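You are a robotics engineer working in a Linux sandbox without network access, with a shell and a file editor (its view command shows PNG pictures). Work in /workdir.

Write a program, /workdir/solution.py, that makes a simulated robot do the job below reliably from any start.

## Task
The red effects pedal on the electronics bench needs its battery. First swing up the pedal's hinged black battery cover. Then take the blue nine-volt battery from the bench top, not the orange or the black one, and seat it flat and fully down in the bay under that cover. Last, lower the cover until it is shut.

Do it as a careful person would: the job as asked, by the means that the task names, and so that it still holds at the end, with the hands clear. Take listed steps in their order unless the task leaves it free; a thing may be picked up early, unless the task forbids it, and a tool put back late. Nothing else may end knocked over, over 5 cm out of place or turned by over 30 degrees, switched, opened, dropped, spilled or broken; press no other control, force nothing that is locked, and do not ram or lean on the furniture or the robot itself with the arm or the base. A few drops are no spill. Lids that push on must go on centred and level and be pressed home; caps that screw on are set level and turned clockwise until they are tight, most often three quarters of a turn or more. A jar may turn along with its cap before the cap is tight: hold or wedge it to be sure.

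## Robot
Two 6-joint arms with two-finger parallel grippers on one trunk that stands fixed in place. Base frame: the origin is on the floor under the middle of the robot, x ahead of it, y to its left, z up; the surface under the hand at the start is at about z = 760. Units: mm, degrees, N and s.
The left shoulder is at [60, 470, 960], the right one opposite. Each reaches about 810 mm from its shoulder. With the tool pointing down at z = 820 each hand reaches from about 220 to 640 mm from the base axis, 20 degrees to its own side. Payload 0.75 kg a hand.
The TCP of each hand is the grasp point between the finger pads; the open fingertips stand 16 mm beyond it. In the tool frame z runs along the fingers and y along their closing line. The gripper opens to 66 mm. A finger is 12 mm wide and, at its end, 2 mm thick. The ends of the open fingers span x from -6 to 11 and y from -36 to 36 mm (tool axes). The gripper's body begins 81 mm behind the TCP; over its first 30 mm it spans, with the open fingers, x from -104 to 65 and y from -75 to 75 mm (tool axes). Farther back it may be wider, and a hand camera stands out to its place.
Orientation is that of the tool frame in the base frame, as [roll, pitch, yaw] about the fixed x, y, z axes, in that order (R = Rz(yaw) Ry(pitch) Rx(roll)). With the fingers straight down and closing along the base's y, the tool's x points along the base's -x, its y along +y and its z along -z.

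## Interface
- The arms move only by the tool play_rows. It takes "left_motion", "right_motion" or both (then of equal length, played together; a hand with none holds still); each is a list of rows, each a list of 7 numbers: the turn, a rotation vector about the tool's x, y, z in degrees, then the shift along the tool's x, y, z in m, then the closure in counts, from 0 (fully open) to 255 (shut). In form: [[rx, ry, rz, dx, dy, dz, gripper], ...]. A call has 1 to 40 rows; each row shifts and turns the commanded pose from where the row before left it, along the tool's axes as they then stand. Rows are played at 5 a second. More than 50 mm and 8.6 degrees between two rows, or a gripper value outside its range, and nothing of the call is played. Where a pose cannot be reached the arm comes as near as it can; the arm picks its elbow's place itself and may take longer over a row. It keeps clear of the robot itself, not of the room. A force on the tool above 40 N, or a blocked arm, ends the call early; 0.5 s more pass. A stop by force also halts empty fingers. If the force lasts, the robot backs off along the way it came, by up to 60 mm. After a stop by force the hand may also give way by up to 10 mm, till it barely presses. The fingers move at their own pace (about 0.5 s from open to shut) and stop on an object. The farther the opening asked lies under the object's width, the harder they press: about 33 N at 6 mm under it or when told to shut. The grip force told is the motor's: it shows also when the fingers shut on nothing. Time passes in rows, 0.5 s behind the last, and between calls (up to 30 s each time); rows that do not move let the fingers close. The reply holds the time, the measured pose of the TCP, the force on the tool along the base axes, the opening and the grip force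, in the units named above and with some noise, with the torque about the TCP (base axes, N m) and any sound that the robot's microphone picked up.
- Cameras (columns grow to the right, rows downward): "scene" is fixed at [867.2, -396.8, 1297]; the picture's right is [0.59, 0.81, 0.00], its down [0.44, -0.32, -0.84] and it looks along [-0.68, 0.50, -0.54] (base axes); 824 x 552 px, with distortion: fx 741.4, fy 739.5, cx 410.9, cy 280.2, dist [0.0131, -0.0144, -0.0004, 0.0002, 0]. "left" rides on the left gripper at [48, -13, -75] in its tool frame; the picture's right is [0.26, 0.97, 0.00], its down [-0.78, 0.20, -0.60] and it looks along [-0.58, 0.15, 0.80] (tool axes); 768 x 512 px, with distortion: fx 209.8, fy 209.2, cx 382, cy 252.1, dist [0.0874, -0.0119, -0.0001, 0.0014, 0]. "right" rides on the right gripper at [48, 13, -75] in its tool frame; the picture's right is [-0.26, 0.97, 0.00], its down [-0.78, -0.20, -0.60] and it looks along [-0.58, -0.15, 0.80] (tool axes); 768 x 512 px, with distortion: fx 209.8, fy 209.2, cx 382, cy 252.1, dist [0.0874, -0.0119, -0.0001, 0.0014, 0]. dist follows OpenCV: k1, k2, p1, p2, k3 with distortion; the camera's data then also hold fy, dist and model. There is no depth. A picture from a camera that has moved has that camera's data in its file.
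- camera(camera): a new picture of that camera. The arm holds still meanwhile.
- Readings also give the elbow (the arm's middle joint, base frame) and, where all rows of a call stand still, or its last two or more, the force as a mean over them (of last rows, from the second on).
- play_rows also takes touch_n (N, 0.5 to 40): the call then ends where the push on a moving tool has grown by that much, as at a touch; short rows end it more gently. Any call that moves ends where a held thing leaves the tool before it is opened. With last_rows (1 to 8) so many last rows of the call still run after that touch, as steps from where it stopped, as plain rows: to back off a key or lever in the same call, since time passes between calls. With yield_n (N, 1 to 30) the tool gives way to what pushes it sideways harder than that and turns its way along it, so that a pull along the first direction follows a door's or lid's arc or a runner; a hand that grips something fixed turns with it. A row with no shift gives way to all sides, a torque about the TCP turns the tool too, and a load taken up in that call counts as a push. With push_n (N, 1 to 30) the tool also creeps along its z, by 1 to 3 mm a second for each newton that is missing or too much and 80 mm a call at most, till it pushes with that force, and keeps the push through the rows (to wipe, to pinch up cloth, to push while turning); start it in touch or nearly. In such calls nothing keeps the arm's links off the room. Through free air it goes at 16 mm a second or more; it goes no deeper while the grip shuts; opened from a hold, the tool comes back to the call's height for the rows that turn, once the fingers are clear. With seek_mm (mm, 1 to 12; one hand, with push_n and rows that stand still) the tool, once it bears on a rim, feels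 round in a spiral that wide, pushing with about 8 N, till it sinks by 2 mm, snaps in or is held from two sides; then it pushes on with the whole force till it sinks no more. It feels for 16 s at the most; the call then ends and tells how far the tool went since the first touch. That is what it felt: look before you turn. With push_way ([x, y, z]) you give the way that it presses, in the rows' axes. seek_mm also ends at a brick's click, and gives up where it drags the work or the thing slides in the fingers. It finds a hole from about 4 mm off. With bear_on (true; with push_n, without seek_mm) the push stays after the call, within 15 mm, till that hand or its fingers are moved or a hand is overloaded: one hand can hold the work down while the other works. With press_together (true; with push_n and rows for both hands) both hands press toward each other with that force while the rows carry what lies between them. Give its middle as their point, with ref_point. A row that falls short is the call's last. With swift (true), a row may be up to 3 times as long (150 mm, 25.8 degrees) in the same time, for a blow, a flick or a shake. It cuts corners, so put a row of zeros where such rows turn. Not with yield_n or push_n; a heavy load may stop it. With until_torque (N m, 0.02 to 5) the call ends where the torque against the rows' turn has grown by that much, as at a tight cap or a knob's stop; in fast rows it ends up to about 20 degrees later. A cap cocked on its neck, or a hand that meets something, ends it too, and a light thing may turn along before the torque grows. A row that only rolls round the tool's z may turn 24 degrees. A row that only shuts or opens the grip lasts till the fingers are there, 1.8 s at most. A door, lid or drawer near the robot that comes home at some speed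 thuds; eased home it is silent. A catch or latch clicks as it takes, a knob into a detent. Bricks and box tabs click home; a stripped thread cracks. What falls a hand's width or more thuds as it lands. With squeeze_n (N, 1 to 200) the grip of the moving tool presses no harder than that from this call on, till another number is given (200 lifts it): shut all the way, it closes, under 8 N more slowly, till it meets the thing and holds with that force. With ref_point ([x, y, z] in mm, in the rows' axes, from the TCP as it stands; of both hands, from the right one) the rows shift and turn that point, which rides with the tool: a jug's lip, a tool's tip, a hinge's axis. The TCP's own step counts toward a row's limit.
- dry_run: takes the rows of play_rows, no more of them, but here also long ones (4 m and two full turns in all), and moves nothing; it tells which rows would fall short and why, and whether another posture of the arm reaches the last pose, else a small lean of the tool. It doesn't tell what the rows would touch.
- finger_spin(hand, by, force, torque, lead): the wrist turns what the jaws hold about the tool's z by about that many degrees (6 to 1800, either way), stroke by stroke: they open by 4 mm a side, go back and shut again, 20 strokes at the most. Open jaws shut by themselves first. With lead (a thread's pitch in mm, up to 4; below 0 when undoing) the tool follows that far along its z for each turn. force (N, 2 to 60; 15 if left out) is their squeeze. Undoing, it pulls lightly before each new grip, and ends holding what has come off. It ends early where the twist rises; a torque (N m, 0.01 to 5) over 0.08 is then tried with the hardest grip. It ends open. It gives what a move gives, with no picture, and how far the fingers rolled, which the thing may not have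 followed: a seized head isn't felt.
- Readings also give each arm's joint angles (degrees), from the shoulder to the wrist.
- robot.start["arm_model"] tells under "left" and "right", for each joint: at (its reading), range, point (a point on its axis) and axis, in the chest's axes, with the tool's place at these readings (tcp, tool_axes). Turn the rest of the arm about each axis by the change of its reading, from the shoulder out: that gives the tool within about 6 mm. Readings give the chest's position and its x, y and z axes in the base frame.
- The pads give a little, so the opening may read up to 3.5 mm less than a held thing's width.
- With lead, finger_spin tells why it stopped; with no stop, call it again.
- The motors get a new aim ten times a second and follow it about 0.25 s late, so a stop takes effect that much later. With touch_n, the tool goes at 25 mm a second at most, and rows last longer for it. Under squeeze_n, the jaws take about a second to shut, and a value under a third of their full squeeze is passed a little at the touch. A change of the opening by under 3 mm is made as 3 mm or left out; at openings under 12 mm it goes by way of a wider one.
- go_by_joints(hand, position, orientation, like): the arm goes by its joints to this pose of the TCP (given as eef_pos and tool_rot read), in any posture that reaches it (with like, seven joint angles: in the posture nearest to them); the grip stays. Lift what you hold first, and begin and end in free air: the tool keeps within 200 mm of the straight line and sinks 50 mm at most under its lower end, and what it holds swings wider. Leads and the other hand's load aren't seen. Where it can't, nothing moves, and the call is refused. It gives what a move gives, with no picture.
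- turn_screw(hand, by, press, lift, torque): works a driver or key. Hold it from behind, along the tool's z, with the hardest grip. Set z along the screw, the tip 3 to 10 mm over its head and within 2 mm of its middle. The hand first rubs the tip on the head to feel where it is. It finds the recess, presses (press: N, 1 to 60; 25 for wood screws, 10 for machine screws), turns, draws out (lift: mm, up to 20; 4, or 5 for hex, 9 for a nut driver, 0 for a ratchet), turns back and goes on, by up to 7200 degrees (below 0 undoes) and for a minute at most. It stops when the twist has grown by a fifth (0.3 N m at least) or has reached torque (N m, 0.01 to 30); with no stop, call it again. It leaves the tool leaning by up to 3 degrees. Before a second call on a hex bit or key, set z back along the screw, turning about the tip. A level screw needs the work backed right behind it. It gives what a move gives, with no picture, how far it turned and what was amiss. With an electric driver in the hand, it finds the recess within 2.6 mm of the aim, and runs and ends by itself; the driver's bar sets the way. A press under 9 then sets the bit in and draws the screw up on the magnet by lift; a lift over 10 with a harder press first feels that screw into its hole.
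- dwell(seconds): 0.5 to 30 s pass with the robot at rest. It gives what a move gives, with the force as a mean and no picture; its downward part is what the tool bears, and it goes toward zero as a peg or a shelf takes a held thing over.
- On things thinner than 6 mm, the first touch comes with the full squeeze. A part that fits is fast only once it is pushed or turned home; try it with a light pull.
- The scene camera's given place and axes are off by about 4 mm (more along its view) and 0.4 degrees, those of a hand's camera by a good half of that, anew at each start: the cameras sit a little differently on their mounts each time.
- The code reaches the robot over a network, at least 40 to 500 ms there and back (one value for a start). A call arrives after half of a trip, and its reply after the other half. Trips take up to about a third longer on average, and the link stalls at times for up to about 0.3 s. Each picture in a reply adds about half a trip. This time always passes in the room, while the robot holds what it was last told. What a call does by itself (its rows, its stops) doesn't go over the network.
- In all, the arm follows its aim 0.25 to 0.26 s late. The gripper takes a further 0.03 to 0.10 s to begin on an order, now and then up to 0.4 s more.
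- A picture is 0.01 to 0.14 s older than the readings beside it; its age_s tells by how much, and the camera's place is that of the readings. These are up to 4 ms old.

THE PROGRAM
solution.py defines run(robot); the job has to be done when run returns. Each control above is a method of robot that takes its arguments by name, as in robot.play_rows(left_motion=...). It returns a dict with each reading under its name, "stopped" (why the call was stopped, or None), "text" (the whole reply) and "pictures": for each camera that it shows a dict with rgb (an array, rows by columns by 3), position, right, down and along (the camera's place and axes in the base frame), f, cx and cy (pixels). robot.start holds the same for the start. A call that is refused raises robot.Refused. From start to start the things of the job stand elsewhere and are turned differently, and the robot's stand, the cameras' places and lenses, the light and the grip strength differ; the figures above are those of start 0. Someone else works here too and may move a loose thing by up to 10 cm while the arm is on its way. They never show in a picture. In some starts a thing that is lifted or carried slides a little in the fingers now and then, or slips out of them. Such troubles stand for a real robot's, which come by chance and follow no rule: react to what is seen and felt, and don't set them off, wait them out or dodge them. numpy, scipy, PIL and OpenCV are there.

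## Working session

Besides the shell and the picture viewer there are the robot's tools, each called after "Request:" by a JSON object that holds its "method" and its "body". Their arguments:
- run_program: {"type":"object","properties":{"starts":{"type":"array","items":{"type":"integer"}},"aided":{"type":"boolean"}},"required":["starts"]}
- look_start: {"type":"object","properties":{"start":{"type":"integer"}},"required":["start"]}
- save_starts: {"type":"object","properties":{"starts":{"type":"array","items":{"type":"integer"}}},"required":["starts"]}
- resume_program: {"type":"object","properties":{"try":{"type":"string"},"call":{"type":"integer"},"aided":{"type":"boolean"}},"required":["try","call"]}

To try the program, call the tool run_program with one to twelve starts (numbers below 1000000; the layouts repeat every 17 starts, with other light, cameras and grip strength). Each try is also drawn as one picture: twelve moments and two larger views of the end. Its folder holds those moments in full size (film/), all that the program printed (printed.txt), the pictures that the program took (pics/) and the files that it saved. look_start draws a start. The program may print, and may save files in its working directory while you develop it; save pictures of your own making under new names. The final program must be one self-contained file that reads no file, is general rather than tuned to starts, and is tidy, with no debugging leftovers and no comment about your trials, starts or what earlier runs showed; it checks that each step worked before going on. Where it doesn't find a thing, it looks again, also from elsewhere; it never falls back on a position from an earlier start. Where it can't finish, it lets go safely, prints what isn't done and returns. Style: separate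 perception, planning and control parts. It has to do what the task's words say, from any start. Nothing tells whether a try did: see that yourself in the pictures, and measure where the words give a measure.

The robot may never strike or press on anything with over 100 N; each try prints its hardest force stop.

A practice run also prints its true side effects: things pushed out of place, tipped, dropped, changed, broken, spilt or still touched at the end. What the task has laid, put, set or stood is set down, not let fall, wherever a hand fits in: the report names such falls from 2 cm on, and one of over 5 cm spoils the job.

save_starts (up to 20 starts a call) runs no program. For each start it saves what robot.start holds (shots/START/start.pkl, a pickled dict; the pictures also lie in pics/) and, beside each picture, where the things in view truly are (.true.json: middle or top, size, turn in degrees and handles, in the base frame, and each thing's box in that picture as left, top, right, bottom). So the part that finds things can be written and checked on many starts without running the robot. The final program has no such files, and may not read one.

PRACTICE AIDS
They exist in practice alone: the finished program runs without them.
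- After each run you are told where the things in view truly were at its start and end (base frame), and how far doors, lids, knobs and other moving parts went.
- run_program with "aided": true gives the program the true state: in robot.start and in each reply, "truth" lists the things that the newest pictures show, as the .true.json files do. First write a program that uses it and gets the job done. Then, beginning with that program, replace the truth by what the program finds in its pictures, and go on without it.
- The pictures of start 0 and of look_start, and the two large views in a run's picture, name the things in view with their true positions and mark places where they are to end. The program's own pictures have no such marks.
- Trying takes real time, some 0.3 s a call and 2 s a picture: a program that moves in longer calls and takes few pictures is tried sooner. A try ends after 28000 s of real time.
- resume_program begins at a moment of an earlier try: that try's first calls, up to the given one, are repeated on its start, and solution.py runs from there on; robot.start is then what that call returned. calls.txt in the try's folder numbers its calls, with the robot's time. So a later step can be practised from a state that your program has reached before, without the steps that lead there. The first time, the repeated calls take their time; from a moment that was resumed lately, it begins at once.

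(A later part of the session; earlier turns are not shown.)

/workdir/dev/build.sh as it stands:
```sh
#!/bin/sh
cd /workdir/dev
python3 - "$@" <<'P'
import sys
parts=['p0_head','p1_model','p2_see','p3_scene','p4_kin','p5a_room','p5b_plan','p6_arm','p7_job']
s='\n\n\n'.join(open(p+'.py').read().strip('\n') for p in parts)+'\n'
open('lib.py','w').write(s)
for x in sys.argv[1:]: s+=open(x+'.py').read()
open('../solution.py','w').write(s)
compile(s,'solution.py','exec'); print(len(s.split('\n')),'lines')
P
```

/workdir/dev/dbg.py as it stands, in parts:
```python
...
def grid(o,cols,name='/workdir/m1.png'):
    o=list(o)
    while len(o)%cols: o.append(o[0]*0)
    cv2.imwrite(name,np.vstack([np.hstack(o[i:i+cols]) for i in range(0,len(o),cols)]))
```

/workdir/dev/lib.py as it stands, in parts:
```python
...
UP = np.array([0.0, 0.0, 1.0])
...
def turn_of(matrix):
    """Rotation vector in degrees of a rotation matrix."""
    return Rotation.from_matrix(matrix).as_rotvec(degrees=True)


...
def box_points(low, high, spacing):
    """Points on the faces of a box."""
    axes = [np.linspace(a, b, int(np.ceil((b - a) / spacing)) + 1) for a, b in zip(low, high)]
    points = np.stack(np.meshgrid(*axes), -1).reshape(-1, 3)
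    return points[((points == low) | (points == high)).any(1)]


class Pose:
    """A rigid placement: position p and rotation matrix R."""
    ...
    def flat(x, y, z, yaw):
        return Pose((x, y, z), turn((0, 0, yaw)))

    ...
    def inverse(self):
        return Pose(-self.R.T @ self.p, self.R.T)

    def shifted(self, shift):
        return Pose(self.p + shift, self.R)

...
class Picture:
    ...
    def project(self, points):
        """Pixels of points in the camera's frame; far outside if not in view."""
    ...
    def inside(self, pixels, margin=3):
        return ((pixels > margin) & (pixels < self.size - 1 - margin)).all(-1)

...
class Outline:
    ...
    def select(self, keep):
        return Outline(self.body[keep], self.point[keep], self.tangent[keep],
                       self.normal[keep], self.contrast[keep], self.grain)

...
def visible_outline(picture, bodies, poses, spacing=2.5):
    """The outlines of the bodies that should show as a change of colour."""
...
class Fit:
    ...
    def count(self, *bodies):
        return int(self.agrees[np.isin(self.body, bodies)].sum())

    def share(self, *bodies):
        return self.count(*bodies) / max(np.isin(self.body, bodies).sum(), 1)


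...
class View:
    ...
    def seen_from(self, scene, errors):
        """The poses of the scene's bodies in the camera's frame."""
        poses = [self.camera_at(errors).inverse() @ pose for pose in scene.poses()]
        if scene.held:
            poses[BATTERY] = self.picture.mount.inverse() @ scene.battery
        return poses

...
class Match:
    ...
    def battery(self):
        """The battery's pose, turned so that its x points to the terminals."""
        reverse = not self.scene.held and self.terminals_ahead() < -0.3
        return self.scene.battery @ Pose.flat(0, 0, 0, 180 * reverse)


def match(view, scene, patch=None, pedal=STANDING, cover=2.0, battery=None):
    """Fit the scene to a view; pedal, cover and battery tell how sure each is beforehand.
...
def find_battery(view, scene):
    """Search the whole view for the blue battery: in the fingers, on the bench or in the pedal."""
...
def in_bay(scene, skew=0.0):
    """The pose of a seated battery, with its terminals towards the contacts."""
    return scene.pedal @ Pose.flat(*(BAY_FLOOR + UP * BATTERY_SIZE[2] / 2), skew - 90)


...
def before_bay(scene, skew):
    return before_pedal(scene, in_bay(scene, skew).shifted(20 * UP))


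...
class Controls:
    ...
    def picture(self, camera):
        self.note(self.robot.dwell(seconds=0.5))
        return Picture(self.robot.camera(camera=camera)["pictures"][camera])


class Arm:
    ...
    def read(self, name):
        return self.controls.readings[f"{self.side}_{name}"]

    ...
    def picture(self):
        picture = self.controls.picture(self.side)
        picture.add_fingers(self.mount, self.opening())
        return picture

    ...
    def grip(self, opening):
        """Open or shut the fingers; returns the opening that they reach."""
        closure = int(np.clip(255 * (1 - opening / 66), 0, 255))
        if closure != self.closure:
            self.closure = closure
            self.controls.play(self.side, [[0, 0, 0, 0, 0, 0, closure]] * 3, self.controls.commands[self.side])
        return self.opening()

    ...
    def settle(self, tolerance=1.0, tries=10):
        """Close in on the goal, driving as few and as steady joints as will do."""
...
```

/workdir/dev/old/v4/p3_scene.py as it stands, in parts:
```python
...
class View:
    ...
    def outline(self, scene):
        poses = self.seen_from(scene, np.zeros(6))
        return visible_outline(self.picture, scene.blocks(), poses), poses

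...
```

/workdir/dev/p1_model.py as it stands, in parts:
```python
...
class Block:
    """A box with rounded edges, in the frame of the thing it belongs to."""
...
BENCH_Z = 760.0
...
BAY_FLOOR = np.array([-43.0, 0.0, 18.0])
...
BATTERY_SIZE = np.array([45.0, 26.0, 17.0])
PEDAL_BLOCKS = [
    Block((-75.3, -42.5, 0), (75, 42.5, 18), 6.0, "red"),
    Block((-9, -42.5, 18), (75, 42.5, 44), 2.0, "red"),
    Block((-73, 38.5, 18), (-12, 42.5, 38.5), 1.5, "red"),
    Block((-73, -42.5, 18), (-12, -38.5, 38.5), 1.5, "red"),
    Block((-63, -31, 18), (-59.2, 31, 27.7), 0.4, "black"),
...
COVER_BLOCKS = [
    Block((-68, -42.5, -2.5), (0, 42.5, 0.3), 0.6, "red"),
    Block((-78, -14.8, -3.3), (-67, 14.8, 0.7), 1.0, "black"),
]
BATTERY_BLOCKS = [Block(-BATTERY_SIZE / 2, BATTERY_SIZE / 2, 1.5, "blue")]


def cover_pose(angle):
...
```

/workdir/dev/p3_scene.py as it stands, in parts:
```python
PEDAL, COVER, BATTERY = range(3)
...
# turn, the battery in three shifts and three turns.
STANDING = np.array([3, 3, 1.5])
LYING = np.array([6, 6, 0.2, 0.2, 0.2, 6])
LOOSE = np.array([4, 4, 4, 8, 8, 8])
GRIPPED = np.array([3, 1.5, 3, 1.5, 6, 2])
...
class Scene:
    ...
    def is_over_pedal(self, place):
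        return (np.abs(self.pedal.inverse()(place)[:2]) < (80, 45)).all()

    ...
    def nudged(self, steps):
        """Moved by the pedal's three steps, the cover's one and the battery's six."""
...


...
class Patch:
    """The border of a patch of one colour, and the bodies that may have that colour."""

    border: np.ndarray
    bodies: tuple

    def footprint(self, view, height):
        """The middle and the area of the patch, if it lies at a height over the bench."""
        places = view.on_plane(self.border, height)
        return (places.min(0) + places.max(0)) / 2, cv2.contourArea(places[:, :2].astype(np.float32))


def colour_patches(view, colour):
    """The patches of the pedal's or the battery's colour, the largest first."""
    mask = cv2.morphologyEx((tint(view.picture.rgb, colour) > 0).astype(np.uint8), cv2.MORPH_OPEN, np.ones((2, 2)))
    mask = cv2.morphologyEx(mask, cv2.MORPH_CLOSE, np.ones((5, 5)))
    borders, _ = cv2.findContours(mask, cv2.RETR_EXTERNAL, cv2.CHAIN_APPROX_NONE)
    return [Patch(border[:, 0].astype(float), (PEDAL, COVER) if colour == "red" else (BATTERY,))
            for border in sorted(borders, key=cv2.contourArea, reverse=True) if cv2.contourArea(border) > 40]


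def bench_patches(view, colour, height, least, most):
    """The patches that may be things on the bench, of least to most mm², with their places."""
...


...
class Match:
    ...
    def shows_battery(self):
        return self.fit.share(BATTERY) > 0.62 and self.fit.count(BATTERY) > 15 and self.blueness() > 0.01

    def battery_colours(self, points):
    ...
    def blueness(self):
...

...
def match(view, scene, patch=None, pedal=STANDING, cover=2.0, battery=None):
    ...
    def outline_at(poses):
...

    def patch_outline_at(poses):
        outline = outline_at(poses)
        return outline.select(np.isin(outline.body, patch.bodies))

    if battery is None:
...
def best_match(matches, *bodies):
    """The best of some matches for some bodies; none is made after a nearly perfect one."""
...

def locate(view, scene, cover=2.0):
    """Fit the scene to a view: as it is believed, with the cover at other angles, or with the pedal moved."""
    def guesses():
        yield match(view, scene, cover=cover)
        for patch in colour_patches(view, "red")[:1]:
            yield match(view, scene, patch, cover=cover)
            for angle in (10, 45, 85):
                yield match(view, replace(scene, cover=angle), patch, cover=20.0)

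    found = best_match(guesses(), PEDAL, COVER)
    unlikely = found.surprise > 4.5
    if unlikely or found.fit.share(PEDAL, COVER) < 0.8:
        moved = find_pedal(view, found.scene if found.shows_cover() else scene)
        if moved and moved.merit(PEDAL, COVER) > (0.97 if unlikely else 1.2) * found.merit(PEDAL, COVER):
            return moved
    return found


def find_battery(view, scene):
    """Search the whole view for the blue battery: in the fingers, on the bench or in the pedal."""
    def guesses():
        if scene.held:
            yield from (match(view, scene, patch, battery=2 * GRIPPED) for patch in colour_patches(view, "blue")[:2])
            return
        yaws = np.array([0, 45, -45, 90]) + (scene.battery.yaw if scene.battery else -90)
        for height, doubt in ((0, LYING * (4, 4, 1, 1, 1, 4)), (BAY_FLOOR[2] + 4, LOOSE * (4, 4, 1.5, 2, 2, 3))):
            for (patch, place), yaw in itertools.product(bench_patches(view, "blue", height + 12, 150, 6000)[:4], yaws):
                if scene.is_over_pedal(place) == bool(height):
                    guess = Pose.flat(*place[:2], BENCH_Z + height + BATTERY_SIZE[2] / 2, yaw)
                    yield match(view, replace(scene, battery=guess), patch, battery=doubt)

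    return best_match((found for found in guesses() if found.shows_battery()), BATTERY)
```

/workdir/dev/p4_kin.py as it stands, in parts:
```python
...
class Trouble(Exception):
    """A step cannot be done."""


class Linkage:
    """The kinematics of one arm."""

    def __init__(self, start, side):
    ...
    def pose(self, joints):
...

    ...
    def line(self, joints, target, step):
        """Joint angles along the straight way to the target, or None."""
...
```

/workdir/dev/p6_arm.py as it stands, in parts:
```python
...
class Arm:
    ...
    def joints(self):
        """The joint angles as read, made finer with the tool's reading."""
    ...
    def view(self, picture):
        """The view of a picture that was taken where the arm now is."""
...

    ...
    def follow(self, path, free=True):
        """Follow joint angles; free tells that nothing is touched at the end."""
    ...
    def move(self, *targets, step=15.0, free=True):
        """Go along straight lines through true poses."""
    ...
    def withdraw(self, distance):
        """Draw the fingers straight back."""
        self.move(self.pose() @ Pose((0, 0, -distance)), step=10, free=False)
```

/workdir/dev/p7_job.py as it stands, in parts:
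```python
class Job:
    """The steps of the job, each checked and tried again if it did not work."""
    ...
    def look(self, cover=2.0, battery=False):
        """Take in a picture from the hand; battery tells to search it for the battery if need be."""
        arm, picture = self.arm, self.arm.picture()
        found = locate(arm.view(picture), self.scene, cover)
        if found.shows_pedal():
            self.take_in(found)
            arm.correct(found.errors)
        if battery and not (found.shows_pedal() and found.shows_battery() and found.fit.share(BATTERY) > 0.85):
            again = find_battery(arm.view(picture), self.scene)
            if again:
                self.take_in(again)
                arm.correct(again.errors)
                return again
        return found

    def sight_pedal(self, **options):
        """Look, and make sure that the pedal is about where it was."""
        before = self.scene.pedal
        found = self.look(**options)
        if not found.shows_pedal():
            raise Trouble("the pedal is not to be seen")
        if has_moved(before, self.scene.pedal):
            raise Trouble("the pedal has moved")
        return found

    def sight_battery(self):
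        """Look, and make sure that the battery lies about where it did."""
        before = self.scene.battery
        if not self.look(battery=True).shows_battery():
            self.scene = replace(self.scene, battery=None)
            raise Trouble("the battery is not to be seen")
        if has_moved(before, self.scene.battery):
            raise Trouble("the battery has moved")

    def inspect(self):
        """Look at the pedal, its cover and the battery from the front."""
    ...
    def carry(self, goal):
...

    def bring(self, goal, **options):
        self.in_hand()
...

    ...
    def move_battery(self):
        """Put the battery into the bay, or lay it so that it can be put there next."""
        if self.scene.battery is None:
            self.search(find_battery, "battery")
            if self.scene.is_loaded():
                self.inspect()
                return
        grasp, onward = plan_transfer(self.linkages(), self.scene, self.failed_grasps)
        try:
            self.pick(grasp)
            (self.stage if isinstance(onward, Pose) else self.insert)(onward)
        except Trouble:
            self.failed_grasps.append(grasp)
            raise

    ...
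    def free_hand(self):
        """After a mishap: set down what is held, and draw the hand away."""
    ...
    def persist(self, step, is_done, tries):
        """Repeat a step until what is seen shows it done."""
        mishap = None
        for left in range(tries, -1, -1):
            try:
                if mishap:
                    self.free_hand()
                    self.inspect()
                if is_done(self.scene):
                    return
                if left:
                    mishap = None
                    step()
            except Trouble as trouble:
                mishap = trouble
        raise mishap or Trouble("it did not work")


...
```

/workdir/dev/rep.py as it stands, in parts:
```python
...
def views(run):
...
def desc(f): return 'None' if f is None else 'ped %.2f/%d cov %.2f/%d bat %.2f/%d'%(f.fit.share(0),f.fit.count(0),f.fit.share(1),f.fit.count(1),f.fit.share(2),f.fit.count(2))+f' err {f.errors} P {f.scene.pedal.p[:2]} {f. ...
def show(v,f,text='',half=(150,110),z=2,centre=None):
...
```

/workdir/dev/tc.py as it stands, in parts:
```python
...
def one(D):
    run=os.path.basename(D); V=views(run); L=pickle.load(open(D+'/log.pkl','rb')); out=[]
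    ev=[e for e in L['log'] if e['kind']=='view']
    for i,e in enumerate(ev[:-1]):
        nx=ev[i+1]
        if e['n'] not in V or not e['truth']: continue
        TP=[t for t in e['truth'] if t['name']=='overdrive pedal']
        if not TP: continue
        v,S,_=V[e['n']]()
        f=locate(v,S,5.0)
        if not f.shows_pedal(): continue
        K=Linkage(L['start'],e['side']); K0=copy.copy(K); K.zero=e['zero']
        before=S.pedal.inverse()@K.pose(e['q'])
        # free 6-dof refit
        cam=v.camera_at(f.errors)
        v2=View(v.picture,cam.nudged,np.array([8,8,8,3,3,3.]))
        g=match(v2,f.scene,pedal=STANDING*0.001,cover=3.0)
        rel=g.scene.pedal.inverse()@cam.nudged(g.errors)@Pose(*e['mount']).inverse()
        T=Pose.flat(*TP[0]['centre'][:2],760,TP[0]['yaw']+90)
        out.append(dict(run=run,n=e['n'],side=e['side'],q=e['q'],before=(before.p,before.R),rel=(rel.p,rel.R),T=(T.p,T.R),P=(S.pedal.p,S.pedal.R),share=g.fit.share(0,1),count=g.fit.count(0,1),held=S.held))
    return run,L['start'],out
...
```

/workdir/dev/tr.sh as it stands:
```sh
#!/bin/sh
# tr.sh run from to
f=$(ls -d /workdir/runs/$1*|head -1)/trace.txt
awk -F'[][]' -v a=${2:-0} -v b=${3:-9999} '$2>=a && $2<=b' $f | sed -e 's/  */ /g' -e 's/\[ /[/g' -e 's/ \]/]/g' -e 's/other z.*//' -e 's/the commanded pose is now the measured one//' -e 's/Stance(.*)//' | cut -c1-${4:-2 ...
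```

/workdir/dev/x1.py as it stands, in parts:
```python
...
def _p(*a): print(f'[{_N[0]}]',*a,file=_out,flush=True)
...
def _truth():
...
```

```bash
cd /workdir/dev; ./tr.sh 025_start109 44 60 260; cat > t.py <<'P'
exec(open('rep.py').read())
V=views('025_start109'); ims=[]
v,S,e=V[54]()
a=match(v,S); print(' plain',desc(a),a.scene.battery.p,turn_of(a.scene.battery.R@S.battery.R.T)); 
c=find_battery(v,S); print(' find',desc(c),c.scene.battery.p,turn_of(c.scene.battery.R@S.battery.R.T))
ims=[show(v,f,'',half=(150,130),centre=(384,270)) for f in (a,c)]
V=views('024_start2'); v,S,e=V[37](); a=match(v,S); c=find_battery(v,S); print(desc(a),desc(c))
px=v.picture.project(v.seen_from(c.scene,c.errors)[2].p)
ims+=[show(v,f,'',half=(75,65),z=4,centre=px) for f in (a,c)]
grid(ims,2)
P
OMP_NUM_THREADS=1 python3 t.py
```

```text
[44] settle r 3 [-0.4 0.3 0.7 0.2 0.2 0.]
[46] LOOK r ped 0.88/49 cov 0.00/0 bat 1.00/64 err [-0. -0. -0. 0.3 -0. 0.1] P [570.8 -93.1] -2.5 cover 96.5 B [-157.2 60.1 8.5] 128 0 || P [570.0, -98.0] -2.0 0 cover 96.2 B [-156.1 57.6 8.] 129 0
[47] go r 6 at [418.9 -26. 22.9] miss [-0.9 1.1 1. 0.2 0.2 0.1] 
[49] settle r 2 [0.4 0.9 1.1 0.6 0.6 0.1]
[50] grip r 0 44.1
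[50] == stage (array([386.7, -84.9, 768.5]), -122) t 112.5
[52] go r 46 at [385.2 -84. 46.3] miss [-0.8 0.3 1.1 0.1 0.3 -0.3] 
[54] LOOK r ped 1.00/4 cov 0.00/0 bat 0.77/49 err [0. 0. 0.1 0. 0.1 -0.] P [570.8 -93.1] -2.5 cover 96.5 B [-190.2 3.4 32.9] -119 37 grip [-1.3 -0.3 13.8] || P [570.0, -98.0] -2.0 0 cover 96.2 B [-184.1 -1.4 32.] -119 1
[55] go r 32 at [399.9 -88.8 28.] miss [-3.6 -2.9 -14.2 -0.9 -0.4 0.6] touch
[56] push r [-0. -0. -3.] at [399.8 -88.6 27.9] F [3.3, 2.1, 3.5] lead [0.1 0.3 -0.1 -0.3 -0.1 -0.2] q2 61.9 open 44.1
[56] == let_go 0 14 t 135.6
[58] grip r 58 58.0
[59] go r 5 at [400.1 -87.7 58.1] miss [0.2 -0.6 1. -0.1 -0. -0.4] touch
[60] grip r 66 66.1
[60] == move_battery t 141.9
[60] == pick Grasp(side='right', quarter=1, tilt=25, height=6.5) t 141.9
 plain ped 1.00/4 cov 0.00/0 bat 0.91/58 err [ 0.   0.   0.1  0.   0.1 -0. ] P [571.2 -93.1] -2.6 cover 96.5 sur 0.3 [ 4.7 -0.4 14. ] [-0.1  1.9  0.1]
 find ped 1.00/4 cov 0.00/0 bat 0.77/49 err [ 0.   0.   0.1  0.   0.1 -0. ] P [571.2 -93.1] -2.6 cover 96.5 sur 0.3 [-1.3 -0.3 13.8] [-0.4 37.2 -0.9]
ped 0.96/340 cov 0.85/94 bat 0.46/12 err [ 0.1  0.1  0.2  0.5 -0.1 -0.3] P [566.2 -61.1] 2.9 cover 95.1 sur 1.4 ped 0.96/340 cov 0.83/92 bat 0.71/24 err [ 0.1  0.1  0.1  0.5 -0.  -0.2] P [565.8 -61.2] 3.0 cover 95.1 sur 1.3
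```

View /workdir/m1.png

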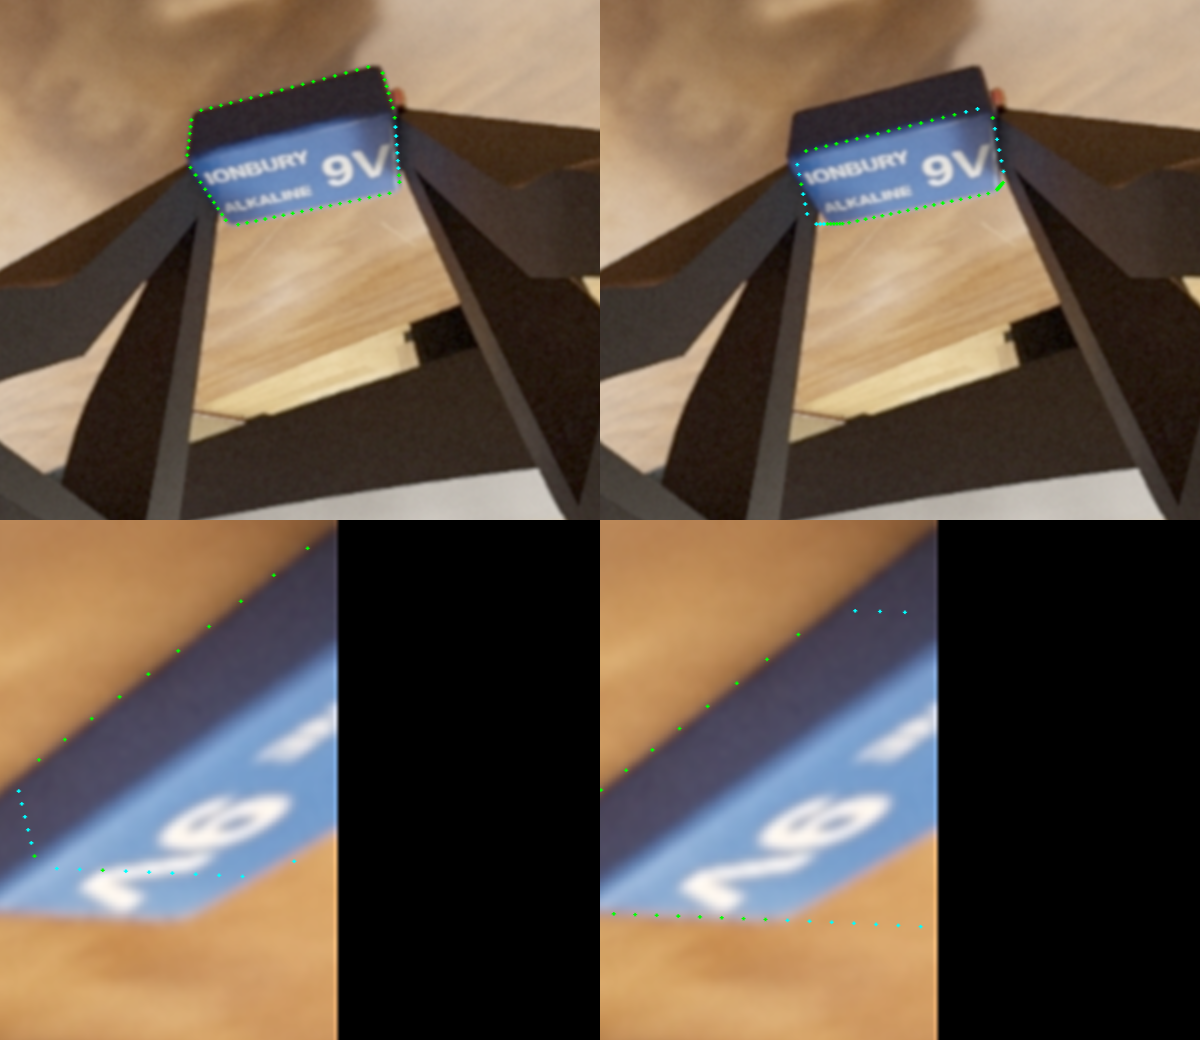

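```bash
cd /workdir/dev; ./tr.sh 025_start110 91 113 250; echo; ./tr.sh 025_start105 74 98 250; grep -h "grip \[" ../runs/025*/trace.txt | sed -e 's/  */ /g' -e 's/.*\(bat [0-9./]*\).*\(grip \[[^]]*\]\).*/\1 \2/' | tr '\n' ';'
```

```text
[91] grip r 0 44.0
[91] == insert -0.0 t 222.0
[92] go r 14 at [449.2 -74.5 62.2] miss [1.4 -0.8 2.8 -0.1 -0.2 0.1] 
[94] LOOK r ped 0.93/122 cov 0.91/104 bat 0.96/47 err [-0.1 0. -0. 0.1 0.1 0.] P [568.1 -59.1] 8.1 cover 95.8 B [-118.6 1.1 44.4] -91 1 grip [7.1 -0.1 16.6] || P [572.0, -60.0] 8.0 0 cover 94.1 B [-119.9 1.7 45.] -91 0
[95] go r 10 at [524.7 -63.5 61.7] miss [-0.3 -1.5 1.9 -0.1 -0.3 0.1] 
[99] settle r 4 [0.2 -0.3 -0.1 0.7 -0.1 0.5]
[101] LOOK r ped 0.84/151 cov 0.81/51 bat 0.98/61 err [-0. 0.1 0.1 -0. -0.1 0.] P [568.1 -58.8] 8.0 cover 95.3 B [-43.6 -0.4 44.4] -90 1 grip [7.2 -0.1 16.4] || P [572.0, -60.0] 8.0 0 cover 94.1 B [-44.5 -0.8 45.] -91 1
[102] go r 1 at [525.9 -62.7 61.6] miss [-1.3 -1.9 -3.2 -0.4 0.2 -0.1] 
[104] settle r 2 [0.7 -0.2 0.3 -0.5 -0.7 -0.2]
[105] go r 4 at [524. -65.5 43.7] miss [0.7 0.9 -1.3 0.1 -0.1 -0.2] touch
[106] push r [-0. -0. -3.] at [524.5 -65.3 43.5] F [4.9, 6.5, 6.4] lead [0. -0.1 0.9 0.4 -0.3 -0.1] q2 50.9 open 44.0
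[106] == let_go 18.0 4 t 248.0
[108] grip r 48 48.0
[109] go r 5 at [523. -65.9 67.9] miss [1.7 1.1 6.1 0.3 -0.5 0.] touch
[110] grip r 66 66.0
[111] go r 9 at [433.8 -78.5 123.] miss [0.7 0.8 2. 0. 0.2 0.] 
[113] LOOK r ped 0.96/205 cov 0.94/101 bat 1.00/41 err [0.1 -0.1 -0.1 0. -0. -0.] P [569.2 -59.1] 8.2 cover 94.6 B [-44.4 -0.2 26.8] -90 1 || P [572.0, -61.0] 8.0 0 cover 94.1 B [-44.4 0.2 26.] -90 0
[113] == shut_cover t 260.1

[74] grip r 0 44.0
[74] == insert -0.0 t 163.0
[75] go r 16 at [440.9 -5.6 61.6] miss [2.9 0.2 2.8 -0. -0.2 -0.2] 
[77] LOOK r ped 0.90/86 cov 0.99/103 bat 0.92/46 err [-0.1 0.1 0.1 0.1 0. 0.1] P [565.8 -6.2] -0.6 cover 95.3 B [-121.8 -2.9 43.1] -90 2 grip [7.2 -0.2 15.] || P [570.0, 0.0] 1.0 0 cover 94.2 B [-122.1 -3.9 43.] -90 1
[78] go r 10 at [517.6 -4.4 58.8] miss [1.9 -0.8 2.9 0.2 -0.6 -0.3] 
[79] settle r 1 [0.2 -0.9 -0.9 0.4 0.8 0.4]
[81] LOOK r ped 0.79/155 cov 0.80/59 bat 0.98/62 err [-0.1 0. 0.1 -0.3 0. 0.2] P [566.3 -3.] -1.2 cover 95.8 B [-41.9 -4.6 46.6] -90 1 grip [7.3 -0.2 14.8] || P [570.0, 0.0] 1.0 0 cover 94.2 B [-43.1 -5.2 47.] -90 2
[82] go r 2 at [518.4 0. 54.4] miss [1.7 -1.5 2.3 0.2 -0.4 -0.1] 
[89] settle r 7 [0.1 -0.5 -0.5 0.4 0.2 0.3]
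[90] go r 5 at [520.4 -2.4 42.8] miss [-0.3 0.8 -2.2 0.2 0.4 0.2] touch
[91] push r [-0. -0. -3.] at [520.4 -2.5 42.7] F [3.0, 2.2, 4.4] lead [0. -0.2 0.7 0.2 -0.2 0.] q2 63.6 open 44.0
[91] == let_go 18.0 4 t 187.0
[93] grip r 48 47.8
[94] go r 5 at [519.6 -2.7 72.] miss [1.2 -0. 2.2 0.3 -0.3 -0.] touch
[95] grip r 66 66.0
[96] go r 9 at [432.8 -1.9 126.6] miss [-1.5 1.8 -1.6 0.6 0.4 -0.5] 
[98] LOOK r ped 0.84/185 cov 0.87/88 bat 1.00/37 err [0.1 -0. -0.2 -0.1 -0.4 -0.2] P [566.2 -5.7] -0.4 cover 94.7 B [-43.9 -1.3 26.5] -91 1 || P [570.0, -1.0] 1.0 0 cover 94.2 B [-44. -2.2 26.] -90 0
[98] == shut_cover t 197.6
bat 0.97/62 grip [ 6.6 0.2 13.2];bat 1.00/64 grip [ 7. -0.3 15.9];bat 1.00/63 grip [ 7. -0.3 15.8];bat 0.89/57 grip [ 4.2 -0.4 13.6];bat 1.00/63 grip [ 6.6 -0.4 17.1];bat 1.00/60 grip [ 6.6 -0.4 17.1];bat 1.00/50 grip [ 7.3 -0.3 17.1];bat 1.00/64 grip [ 7.5 -0.3 16.8];bat 1.00/64 grip [ 7.3 0.1 12.8];bat 0.92/46 grip [ 7.2 -0.2 15. ];bat 0.98/62 grip [ 7.3 -0.2 14.8];bat 0.92/59 grip [ 7.2 0. 13.5];bat 0.96/54 grip [ 7.6 -0.3 15.5];bat 0.97/61 grip [ 7.6 -0.2 15.5];bat 1.00/63 grip [ 9.6 0.5 15.6];bat 1.00/63 grip [ 9.7 0.6 15.7];bat 0.98/63 grip [ 6.2 0.3 12.5];bat 1.00/62 grip [ 6.3 -0.4 15.1];bat 0.95/60 grip [ 6.3 -0.3 14.9];bat 0.77/49 grip [-1.3 -0.3 13.8];bat 1.00/63 grip [ 6.8 -0.3 16.9];bat 1.00/63 grip [ 6.8 -0.3 16.8];bat 1.00/64 grip [ 8.3 0.6 12.7];bat 0.96/47 grip [ 7.1 -0.1 16.6];bat 0.98/61 grip [ 7.2 -0.1 16.4];bat 0.98/63 grip [ 4.9 0.3 15.9];bat 0.64/41 grip [ 9.5 -0.3 13.6];bat 0.81/51 grip [ 9.6 -0.3 13.7];bat 0.98/63 grip [ 7.6 0.5 13.3];bat 1.00/63 grip [ 6.7 -0.3 16.2];bat 1.00/61 grip [ 6.8 -0.3 15.9];
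```

```bash
cd /workdir/dev; python3 - <<'P'
def sub(f,a,b,n=1):
    s=open(f).read(); assert s.count(a)>=1,(f,a); open(f,'w').write(s.replace(a,b) if n==0 else s.replace(a,b,n))
sub('p1_model.py','''BATTERY_BLOCKS = [Block(-BATTERY_SIZE / 2, BATTERY_SIZE / 2, 1.5, "blue")]
''','''BATTERY_BLOCKS = [Block(-BATTERY_SIZE / 2, BATTERY_SIZE / 2, 1.5, "blue")]
LABEL_BLOCKS = [Block(BATTERY_SIZE / 2 * (-1, -1, 0.8), BATTERY_SIZE / 2, 0.5, "blue")]
''')
f='p3_scene.py'
sub(f,'''STANDING = np.array([3, 3, 1.5])
''','''STANDING = np.array([3, 3, 1.5])
SEEN_FROM_AFAR = np.array([8, 8, 1.5])
''')
sub(f,'''    """The border of a patch of one colour, and the bodies that may have that colour."""

    border: np.ndarray
    bodies: tuple
''','''    """The border of a patch of one colour, and for each body the blocks that make it up."""

    border: np.ndarray
    blocks: list
''')
sub(f,'''    return [Patch(border[:, 0].astype(float), (PEDAL, COVER) if colour == "red" else (BATTERY,))
''','''    blocks = [PEDAL_BLOCKS, COVER_BLOCKS, []] if colour == "red" else [[], [], BATTERY_BLOCKS]
    return [Patch(border[:, 0].astype(float), blocks)
''')
sub(f,'''        outline = outline_at(poses)
        return outline.select(np.isin(outline.body, patch.bodies))
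''','''        outline = visible_outline(view.picture, [a or b for a, b in zip(patch.blocks, scene.blocks())], poses)
        return outline.select(np.array([bool(blocks) for blocks in patch.blocks])[outline.body])
''')
sub(f,'''        return self.fit.share(BATTERY) > 0.62 and self.fit.count(BATTERY) > 15 and self.blueness() > 0.01
''','''        if self.fit.share(BATTERY) < 0.62 or self.fit.count(BATTERY) <= 15:
            return False
        picture, battery = self.view.picture, self.view.seen_from(self.scene, self.errors)[BATTERY]
        corners = battery(box_points(-BATTERY_SIZE / 2, BATTERY_SIZE / 2, 99))
        return picture.inside(picture.project(corners)).all() and self.blueness() > 0.01
''')
sub(f,'''def locate(view, scene, cover=2.0):''','''def locate(view, scene, pedal, cover):''')
sub(f,'''        yield match(view, scene, cover=cover)
        for patch in colour_patches(view, "red")[:1]:
            yield match(view, scene, patch, cover=cover)
            for angle in (10, 45, 85):
                yield match(view, replace(scene, cover=angle), patch, cover=20.0)
''','''        yield match(view, scene, None, pedal, cover)
        for patch in colour_patches(view, "red")[:1]:
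            yield match(view, scene, patch, pedal, cover)
            for angle in (10, 45, 85):
                yield match(view, replace(scene, cover=angle), patch, pedal, 20.0)
''')
s=open(f).read(); a=s.index('def find_battery')
s=s[:a]+'''def find_battery(view, scene):
    """Search the whole view for the blue battery: in the fingers, on the bench or in the pedal."""
    def covering(patch, guess, doubt):
        """In dim light only the label looks blue."""
        for blocks in (BATTERY_BLOCKS, LABEL_BLOCKS):
            yield match(view, replace(scene, battery=guess), replace(patch, blocks=[[], [], blocks]), battery=doubt)

    def guesses():
        if scene.battery:
            yield match(view, scene)
        if scene.held:
            for patch in colour_patches(view, "blue")[:2]:
                yield from covering(patch, scene.battery, 2 * GRIPPED)
            return
        yaws = np.array([0, 45, -45, 90]) + (scene.battery.yaw if scene.battery else -90)
        for height, doubt in ((0, LYING * (4, 4, 1, 1, 1, 4)), (BAY_FLOOR[2] + 4, LOOSE * (4, 4, 1.5, 2, 2, 3))):
            for (patch, place), yaw in itertools.product(bench_patches(view, "blue", height + 12, 150, 6000)[:4], yaws):
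                if scene.is_over_pedal(place) == bool(height):
                    yield from covering(patch, Pose.flat(*place[:2], BENCH_Z + height + BATTERY_SIZE[2] / 2, yaw), doubt)

    return best_match((found for found in guesses() if found.shows_battery()), BATTERY)
'''
open(f,'w').write(s)
sub('p4_kin.py','''    """A step cannot be done."""
''','''    """A step cannot be done."""


class Moved(Trouble):
    """A thing has been seen at a new place, so a step has to be planned anew."""
''')
sub('p6_arm.py','''        """Draw the fingers straight back."""
        self.move(self.pose() @ Pose((0, 0, -distance)), step=10, free=False)
''','''        """Draw the fingers straight back, or raise the arm if they cannot go that way."""
        path = self.linkage.line(self.joints(), self.pose() @ Pose((0, 0, -distance)), 10)
        self.follow(path or [self.joints() - (0, lift, 0, 0, 0, 0) for lift in range(1, 6)], free=False)
''')
f='p7_job.py'
sub(f,"found = locate(arm.view(picture), self.scene, cover)","found = locate(arm.view(picture), self.scene, STANDING if self.aligned else SEEN_FROM_AFAR, cover)")
sub(f,'raise Trouble("the pedal has moved")','raise Moved("the pedal has moved")')
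sub(f,'raise Trouble("the battery has moved")','raise Moved("the battery has moved")')
sub(f,'''                    self.free_hand()
                    self.inspect()
''','''                    self.free_hand()
                    if not isinstance(mishap, Moved):
                        self.inspect()
''')
sub(f,'''        except Trouble:
            self.failed_grasps.append(grasp)
''','''        except Trouble as trouble:
            self.failed_grasps += [grasp] * (not isinstance(trouble, Moved))
''')
sub('tc.py','locate(v,S,5.0)','locate(v,S,STANDING,5.0)')
P
grep -n "locate(" tb.py; ./build.sh x1; cat > t.py <<'P'
exec(open('rep.py').read())
V=views('025_start109'); ims=[]
v,S,e=V[54]()
for d in ((0,0,0,0,0,0),(8,0,0,0,0,0),(-8,0,0,0,0,0),(0,0,8,0,0,0),(0,0,-8,0,0,0),(0,0,-5,0,20,0),(5,0,0,0,-20,0)):
    c=find_battery(v,replace(S,battery=S.battery.nudged(np.array(d,float)))); print(d,' find',desc(c)[:40],c.scene.battery.p,turn_of(c.scene.battery.R@S.battery.R.T))
V=views('024_start2'); v,S,e=V[37](); a=match(v,S); c=find_battery(v,S); print(desc(a),desc(c))
P
OMP_NUM_THREADS=1 python3 t.py; OMP_NUM_THREADS=1 python3 ta.py | cut -c1-120
```

```text
12:    f=locate(v,S,5.); head=f'{run} {n} {e["side"][0]} {f.fit.share(0,1):.2f}/{f.fit.count(0,1)}'
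36:        g=locate(w,S2); d=np.linalg.norm(tool(g).p-ref.p); bad=d>3 or abs(g.scene.cover-f.scene.cover)>4
1711 lines
(0, 0, 0, 0, 0, 0)  find ped 1.00/4 cov 0.00/0 bat 0.91/58 err [  [ 4.7 -0.4 14. ] [-0.1  1.9  0.1]
(8, 0, 0, 0, 0, 0)  find ped 1.00/4 cov 0.00/0 bat 0.91/58 err [  [ 4.7 -0.4 13.9] [-0.2  2.3  0. ]
(-8, 0, 0, 0, 0, 0)  find ped 1.00/4 cov 0.00/0 bat 0.92/59 err [  [ 4.7 -0.5 14. ] [-0.1  2.1  0.1]
(0, 0, 8, 0, 0, 0)  find ped 1.00/4 cov 0.00/0 bat 0.89/57 err [  [ 4.5 -0.6 14.6] [0.  0.5 0.2]
(0, 0, -8, 0, 0, 0)  find ped 1.00/4 cov 0.00/0 bat 0.88/56 err [  [ 5.1 -0.1 13. ] [-0.1  4.1  0.1]
(0, 0, -5, 0, 20, 0)  find ped 1.00/4 cov 0.00/0 bat 0.89/57 err [  [ 4.8 -0.3 13.5] [-0.2  4.   0. ]
(5, 0, 0, 0, -20, 0)  find ped 1.00/4 cov 0.00/0 bat 0.91/58 err [  [ 4.6 -0.5 14.2] [-0.   0.5  0.1]
ped 0.96/340 cov 0.85/94 bat 0.46/12 err [ 0.1  0.1  0.2  0.5 -0.1 -0.3] P [566.2 -61.1] 2.9 cover 95.1 sur 1.4 None
0 ped 0.94/151 d [-0.9  0.2] -0.4 bat 0.78/35 d [ 0.2 -1.2] -0.0 term 0.96 blue 0.13 n 4 8.6s
1 ped 0.93/138 d [-3.2 -0.4] -0.2 bat 0.91/31 d [-2.3  0.1] 0.3 term 0.00 blue 0.14 n 2 0.5s
2 ped 0.95/221 d [-7.2 -3.5] 0.0 bat 0.67/43 d [-7.  -3.4] -2.3 term 1.38 blue 0.20 n 4 8.4s
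3 ped 0.82/149 d [ 1.7 -6.6] -0.2 bat 1.00/64 d [ 1.6 -5.7] 1.7 term 1.11 blue 0.25 n 1 1.7s
4 ped 0.76/189 d [2.9 1.9] -0.5 bat 0.94/48 d [4.7 1.9] -2.5 term 1.00 blue 0.20 n 5 4.7s
5 ped 0.78/186 d [ 3.9 -2.6] -0.2 bat 0.86/37 d [ 4.2 -2.9] -0.2 term 0.58 blue 0.09 n 3 1.3s
6 ped 0.75/150 d [-7.3  0.4] -0.1 bat 0.84/54 d [-7.6  1.1] -0.5 term 1.02 blue 0.18 n 4 9.1s
7 ped 0.86/195 d [-7.   6.9] 0.2 bat 1.00/64 d [-7.7  6.4] -1.0 term 0.72 blue 0.14 n 2 1.6s
8 ped 1.00/214 d [ 4.1 -2.8] -0.0 bat 0.86/55 d [ 4.1 -3.6] 2.4 term 1.36 blue 0.20 n 3 0.9s
9 ped 0.97/208 d [-1.1 -5.3] 0.2 bat 0.82/50 d [-1.5 -6. ] 0.5 term 0.26 blue 0.09 n 2 4.6s
10 ped 0.91/196 d [-5.1  1. ] -0.2 bat 1.00/64 d [-5.8  2.1] -0.4 term 1.01 blue 0.19 n 1 0.6s
11 ped 0.81/164 d [-1.5  2.6] 0.3 bat 0.94/60 d [-2.2  1.6] 0.5 term 0.36 blue 0.06 n 2 3.1s
12 ped 1.00/147 d [-1.2 -0.1] -0.3 bat 0.80/51 d [0.6 0.2] -0.6 term 0.91 blue 0.18 n 5 7.8s
13 ped 0.93/212 d [-3.  -7.7] 0.4 bat 0.86/55 d [-4.2 -7.8] -0.5 term 0.83 blue 0.14 n 3 0.9s
14 ped 0.99/151 d [ 6.7 -0.8] 0.2 bat 0.98/63 d [ 5.4 -1.2] 0.4 term 0.52 blue 0.11 n 2 0.9s
15 ped 0.90/209 d [-8.5  4.5] -0.1 bat 0.88/56 d [-7.9  4. ] -2.1 term 0.88 blue 0.17 n 5 2.3s
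16 ped 0.80/158 d [-0.8 -1.9] -0.1 bat 1.00/64 d [-1.3 -1.2] 0.9 term 1.35 blue 0.26 n 3 1.2s
```

```bash
cd /workdir/dev; sed -i 's/locate(v,S,5.)/locate(v,S,STANDING,5.)/; s/locate(w,S2)/locate(w,S2,STANDING,2.)/' tb.py; cat > x3.py <<'P'
# ---- experiment: let the battery fall once on its way into the pedal
_ins=Job.insert; _did=[]
_XS=_DROPS
def _insert(s,skew):
    if _did: return _ins(s,skew)
    _did.append(1); T=[t for t in s.controls.robot.start['truth'] if t['name']=='nine-volt battery'][0]
    key=min(_XS,key=lambda k:np.hypot(k[0]-T['centre'][0],k[1]-T['centre'][1])); X=_XS[key]
    s.carry(before_bay(s.scene,skew)); s.sight_pedal(battery=True)
    goal=in_bay(s.scene,skew).shifted(19*UP+s.scene.pedal.R[:,0]*(X+43)); s.bring(goal,step=8); s.arm.settle(1.5)
    s.arm.grip(56); s.arm.picture(); o,bs=_truth()
    TP=Pose.flat(*o['P']['centre'][:2],760,o['P']['yaw']+90)
    _p('!! DROPPED at',X,[(TP.inverse()(b['centre']).round(),b['yaw'],b['tilt']) for b in bs if TP.inverse()(b['centre'])[1]<80])
    s.arm.grip(0); raise Trouble('slipped')
Job.insert=_insert
P
echo "_DROPS={(458,-113):-85,(458,15):-78,(454,26):-70,(463,15):-60,(428,110):-52,(448,-92):-65}" > x3p.py; (echo; cat x3p.py) > x3q.py; ./build.sh x1 x3q x3
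```

```text
1727 lines
```

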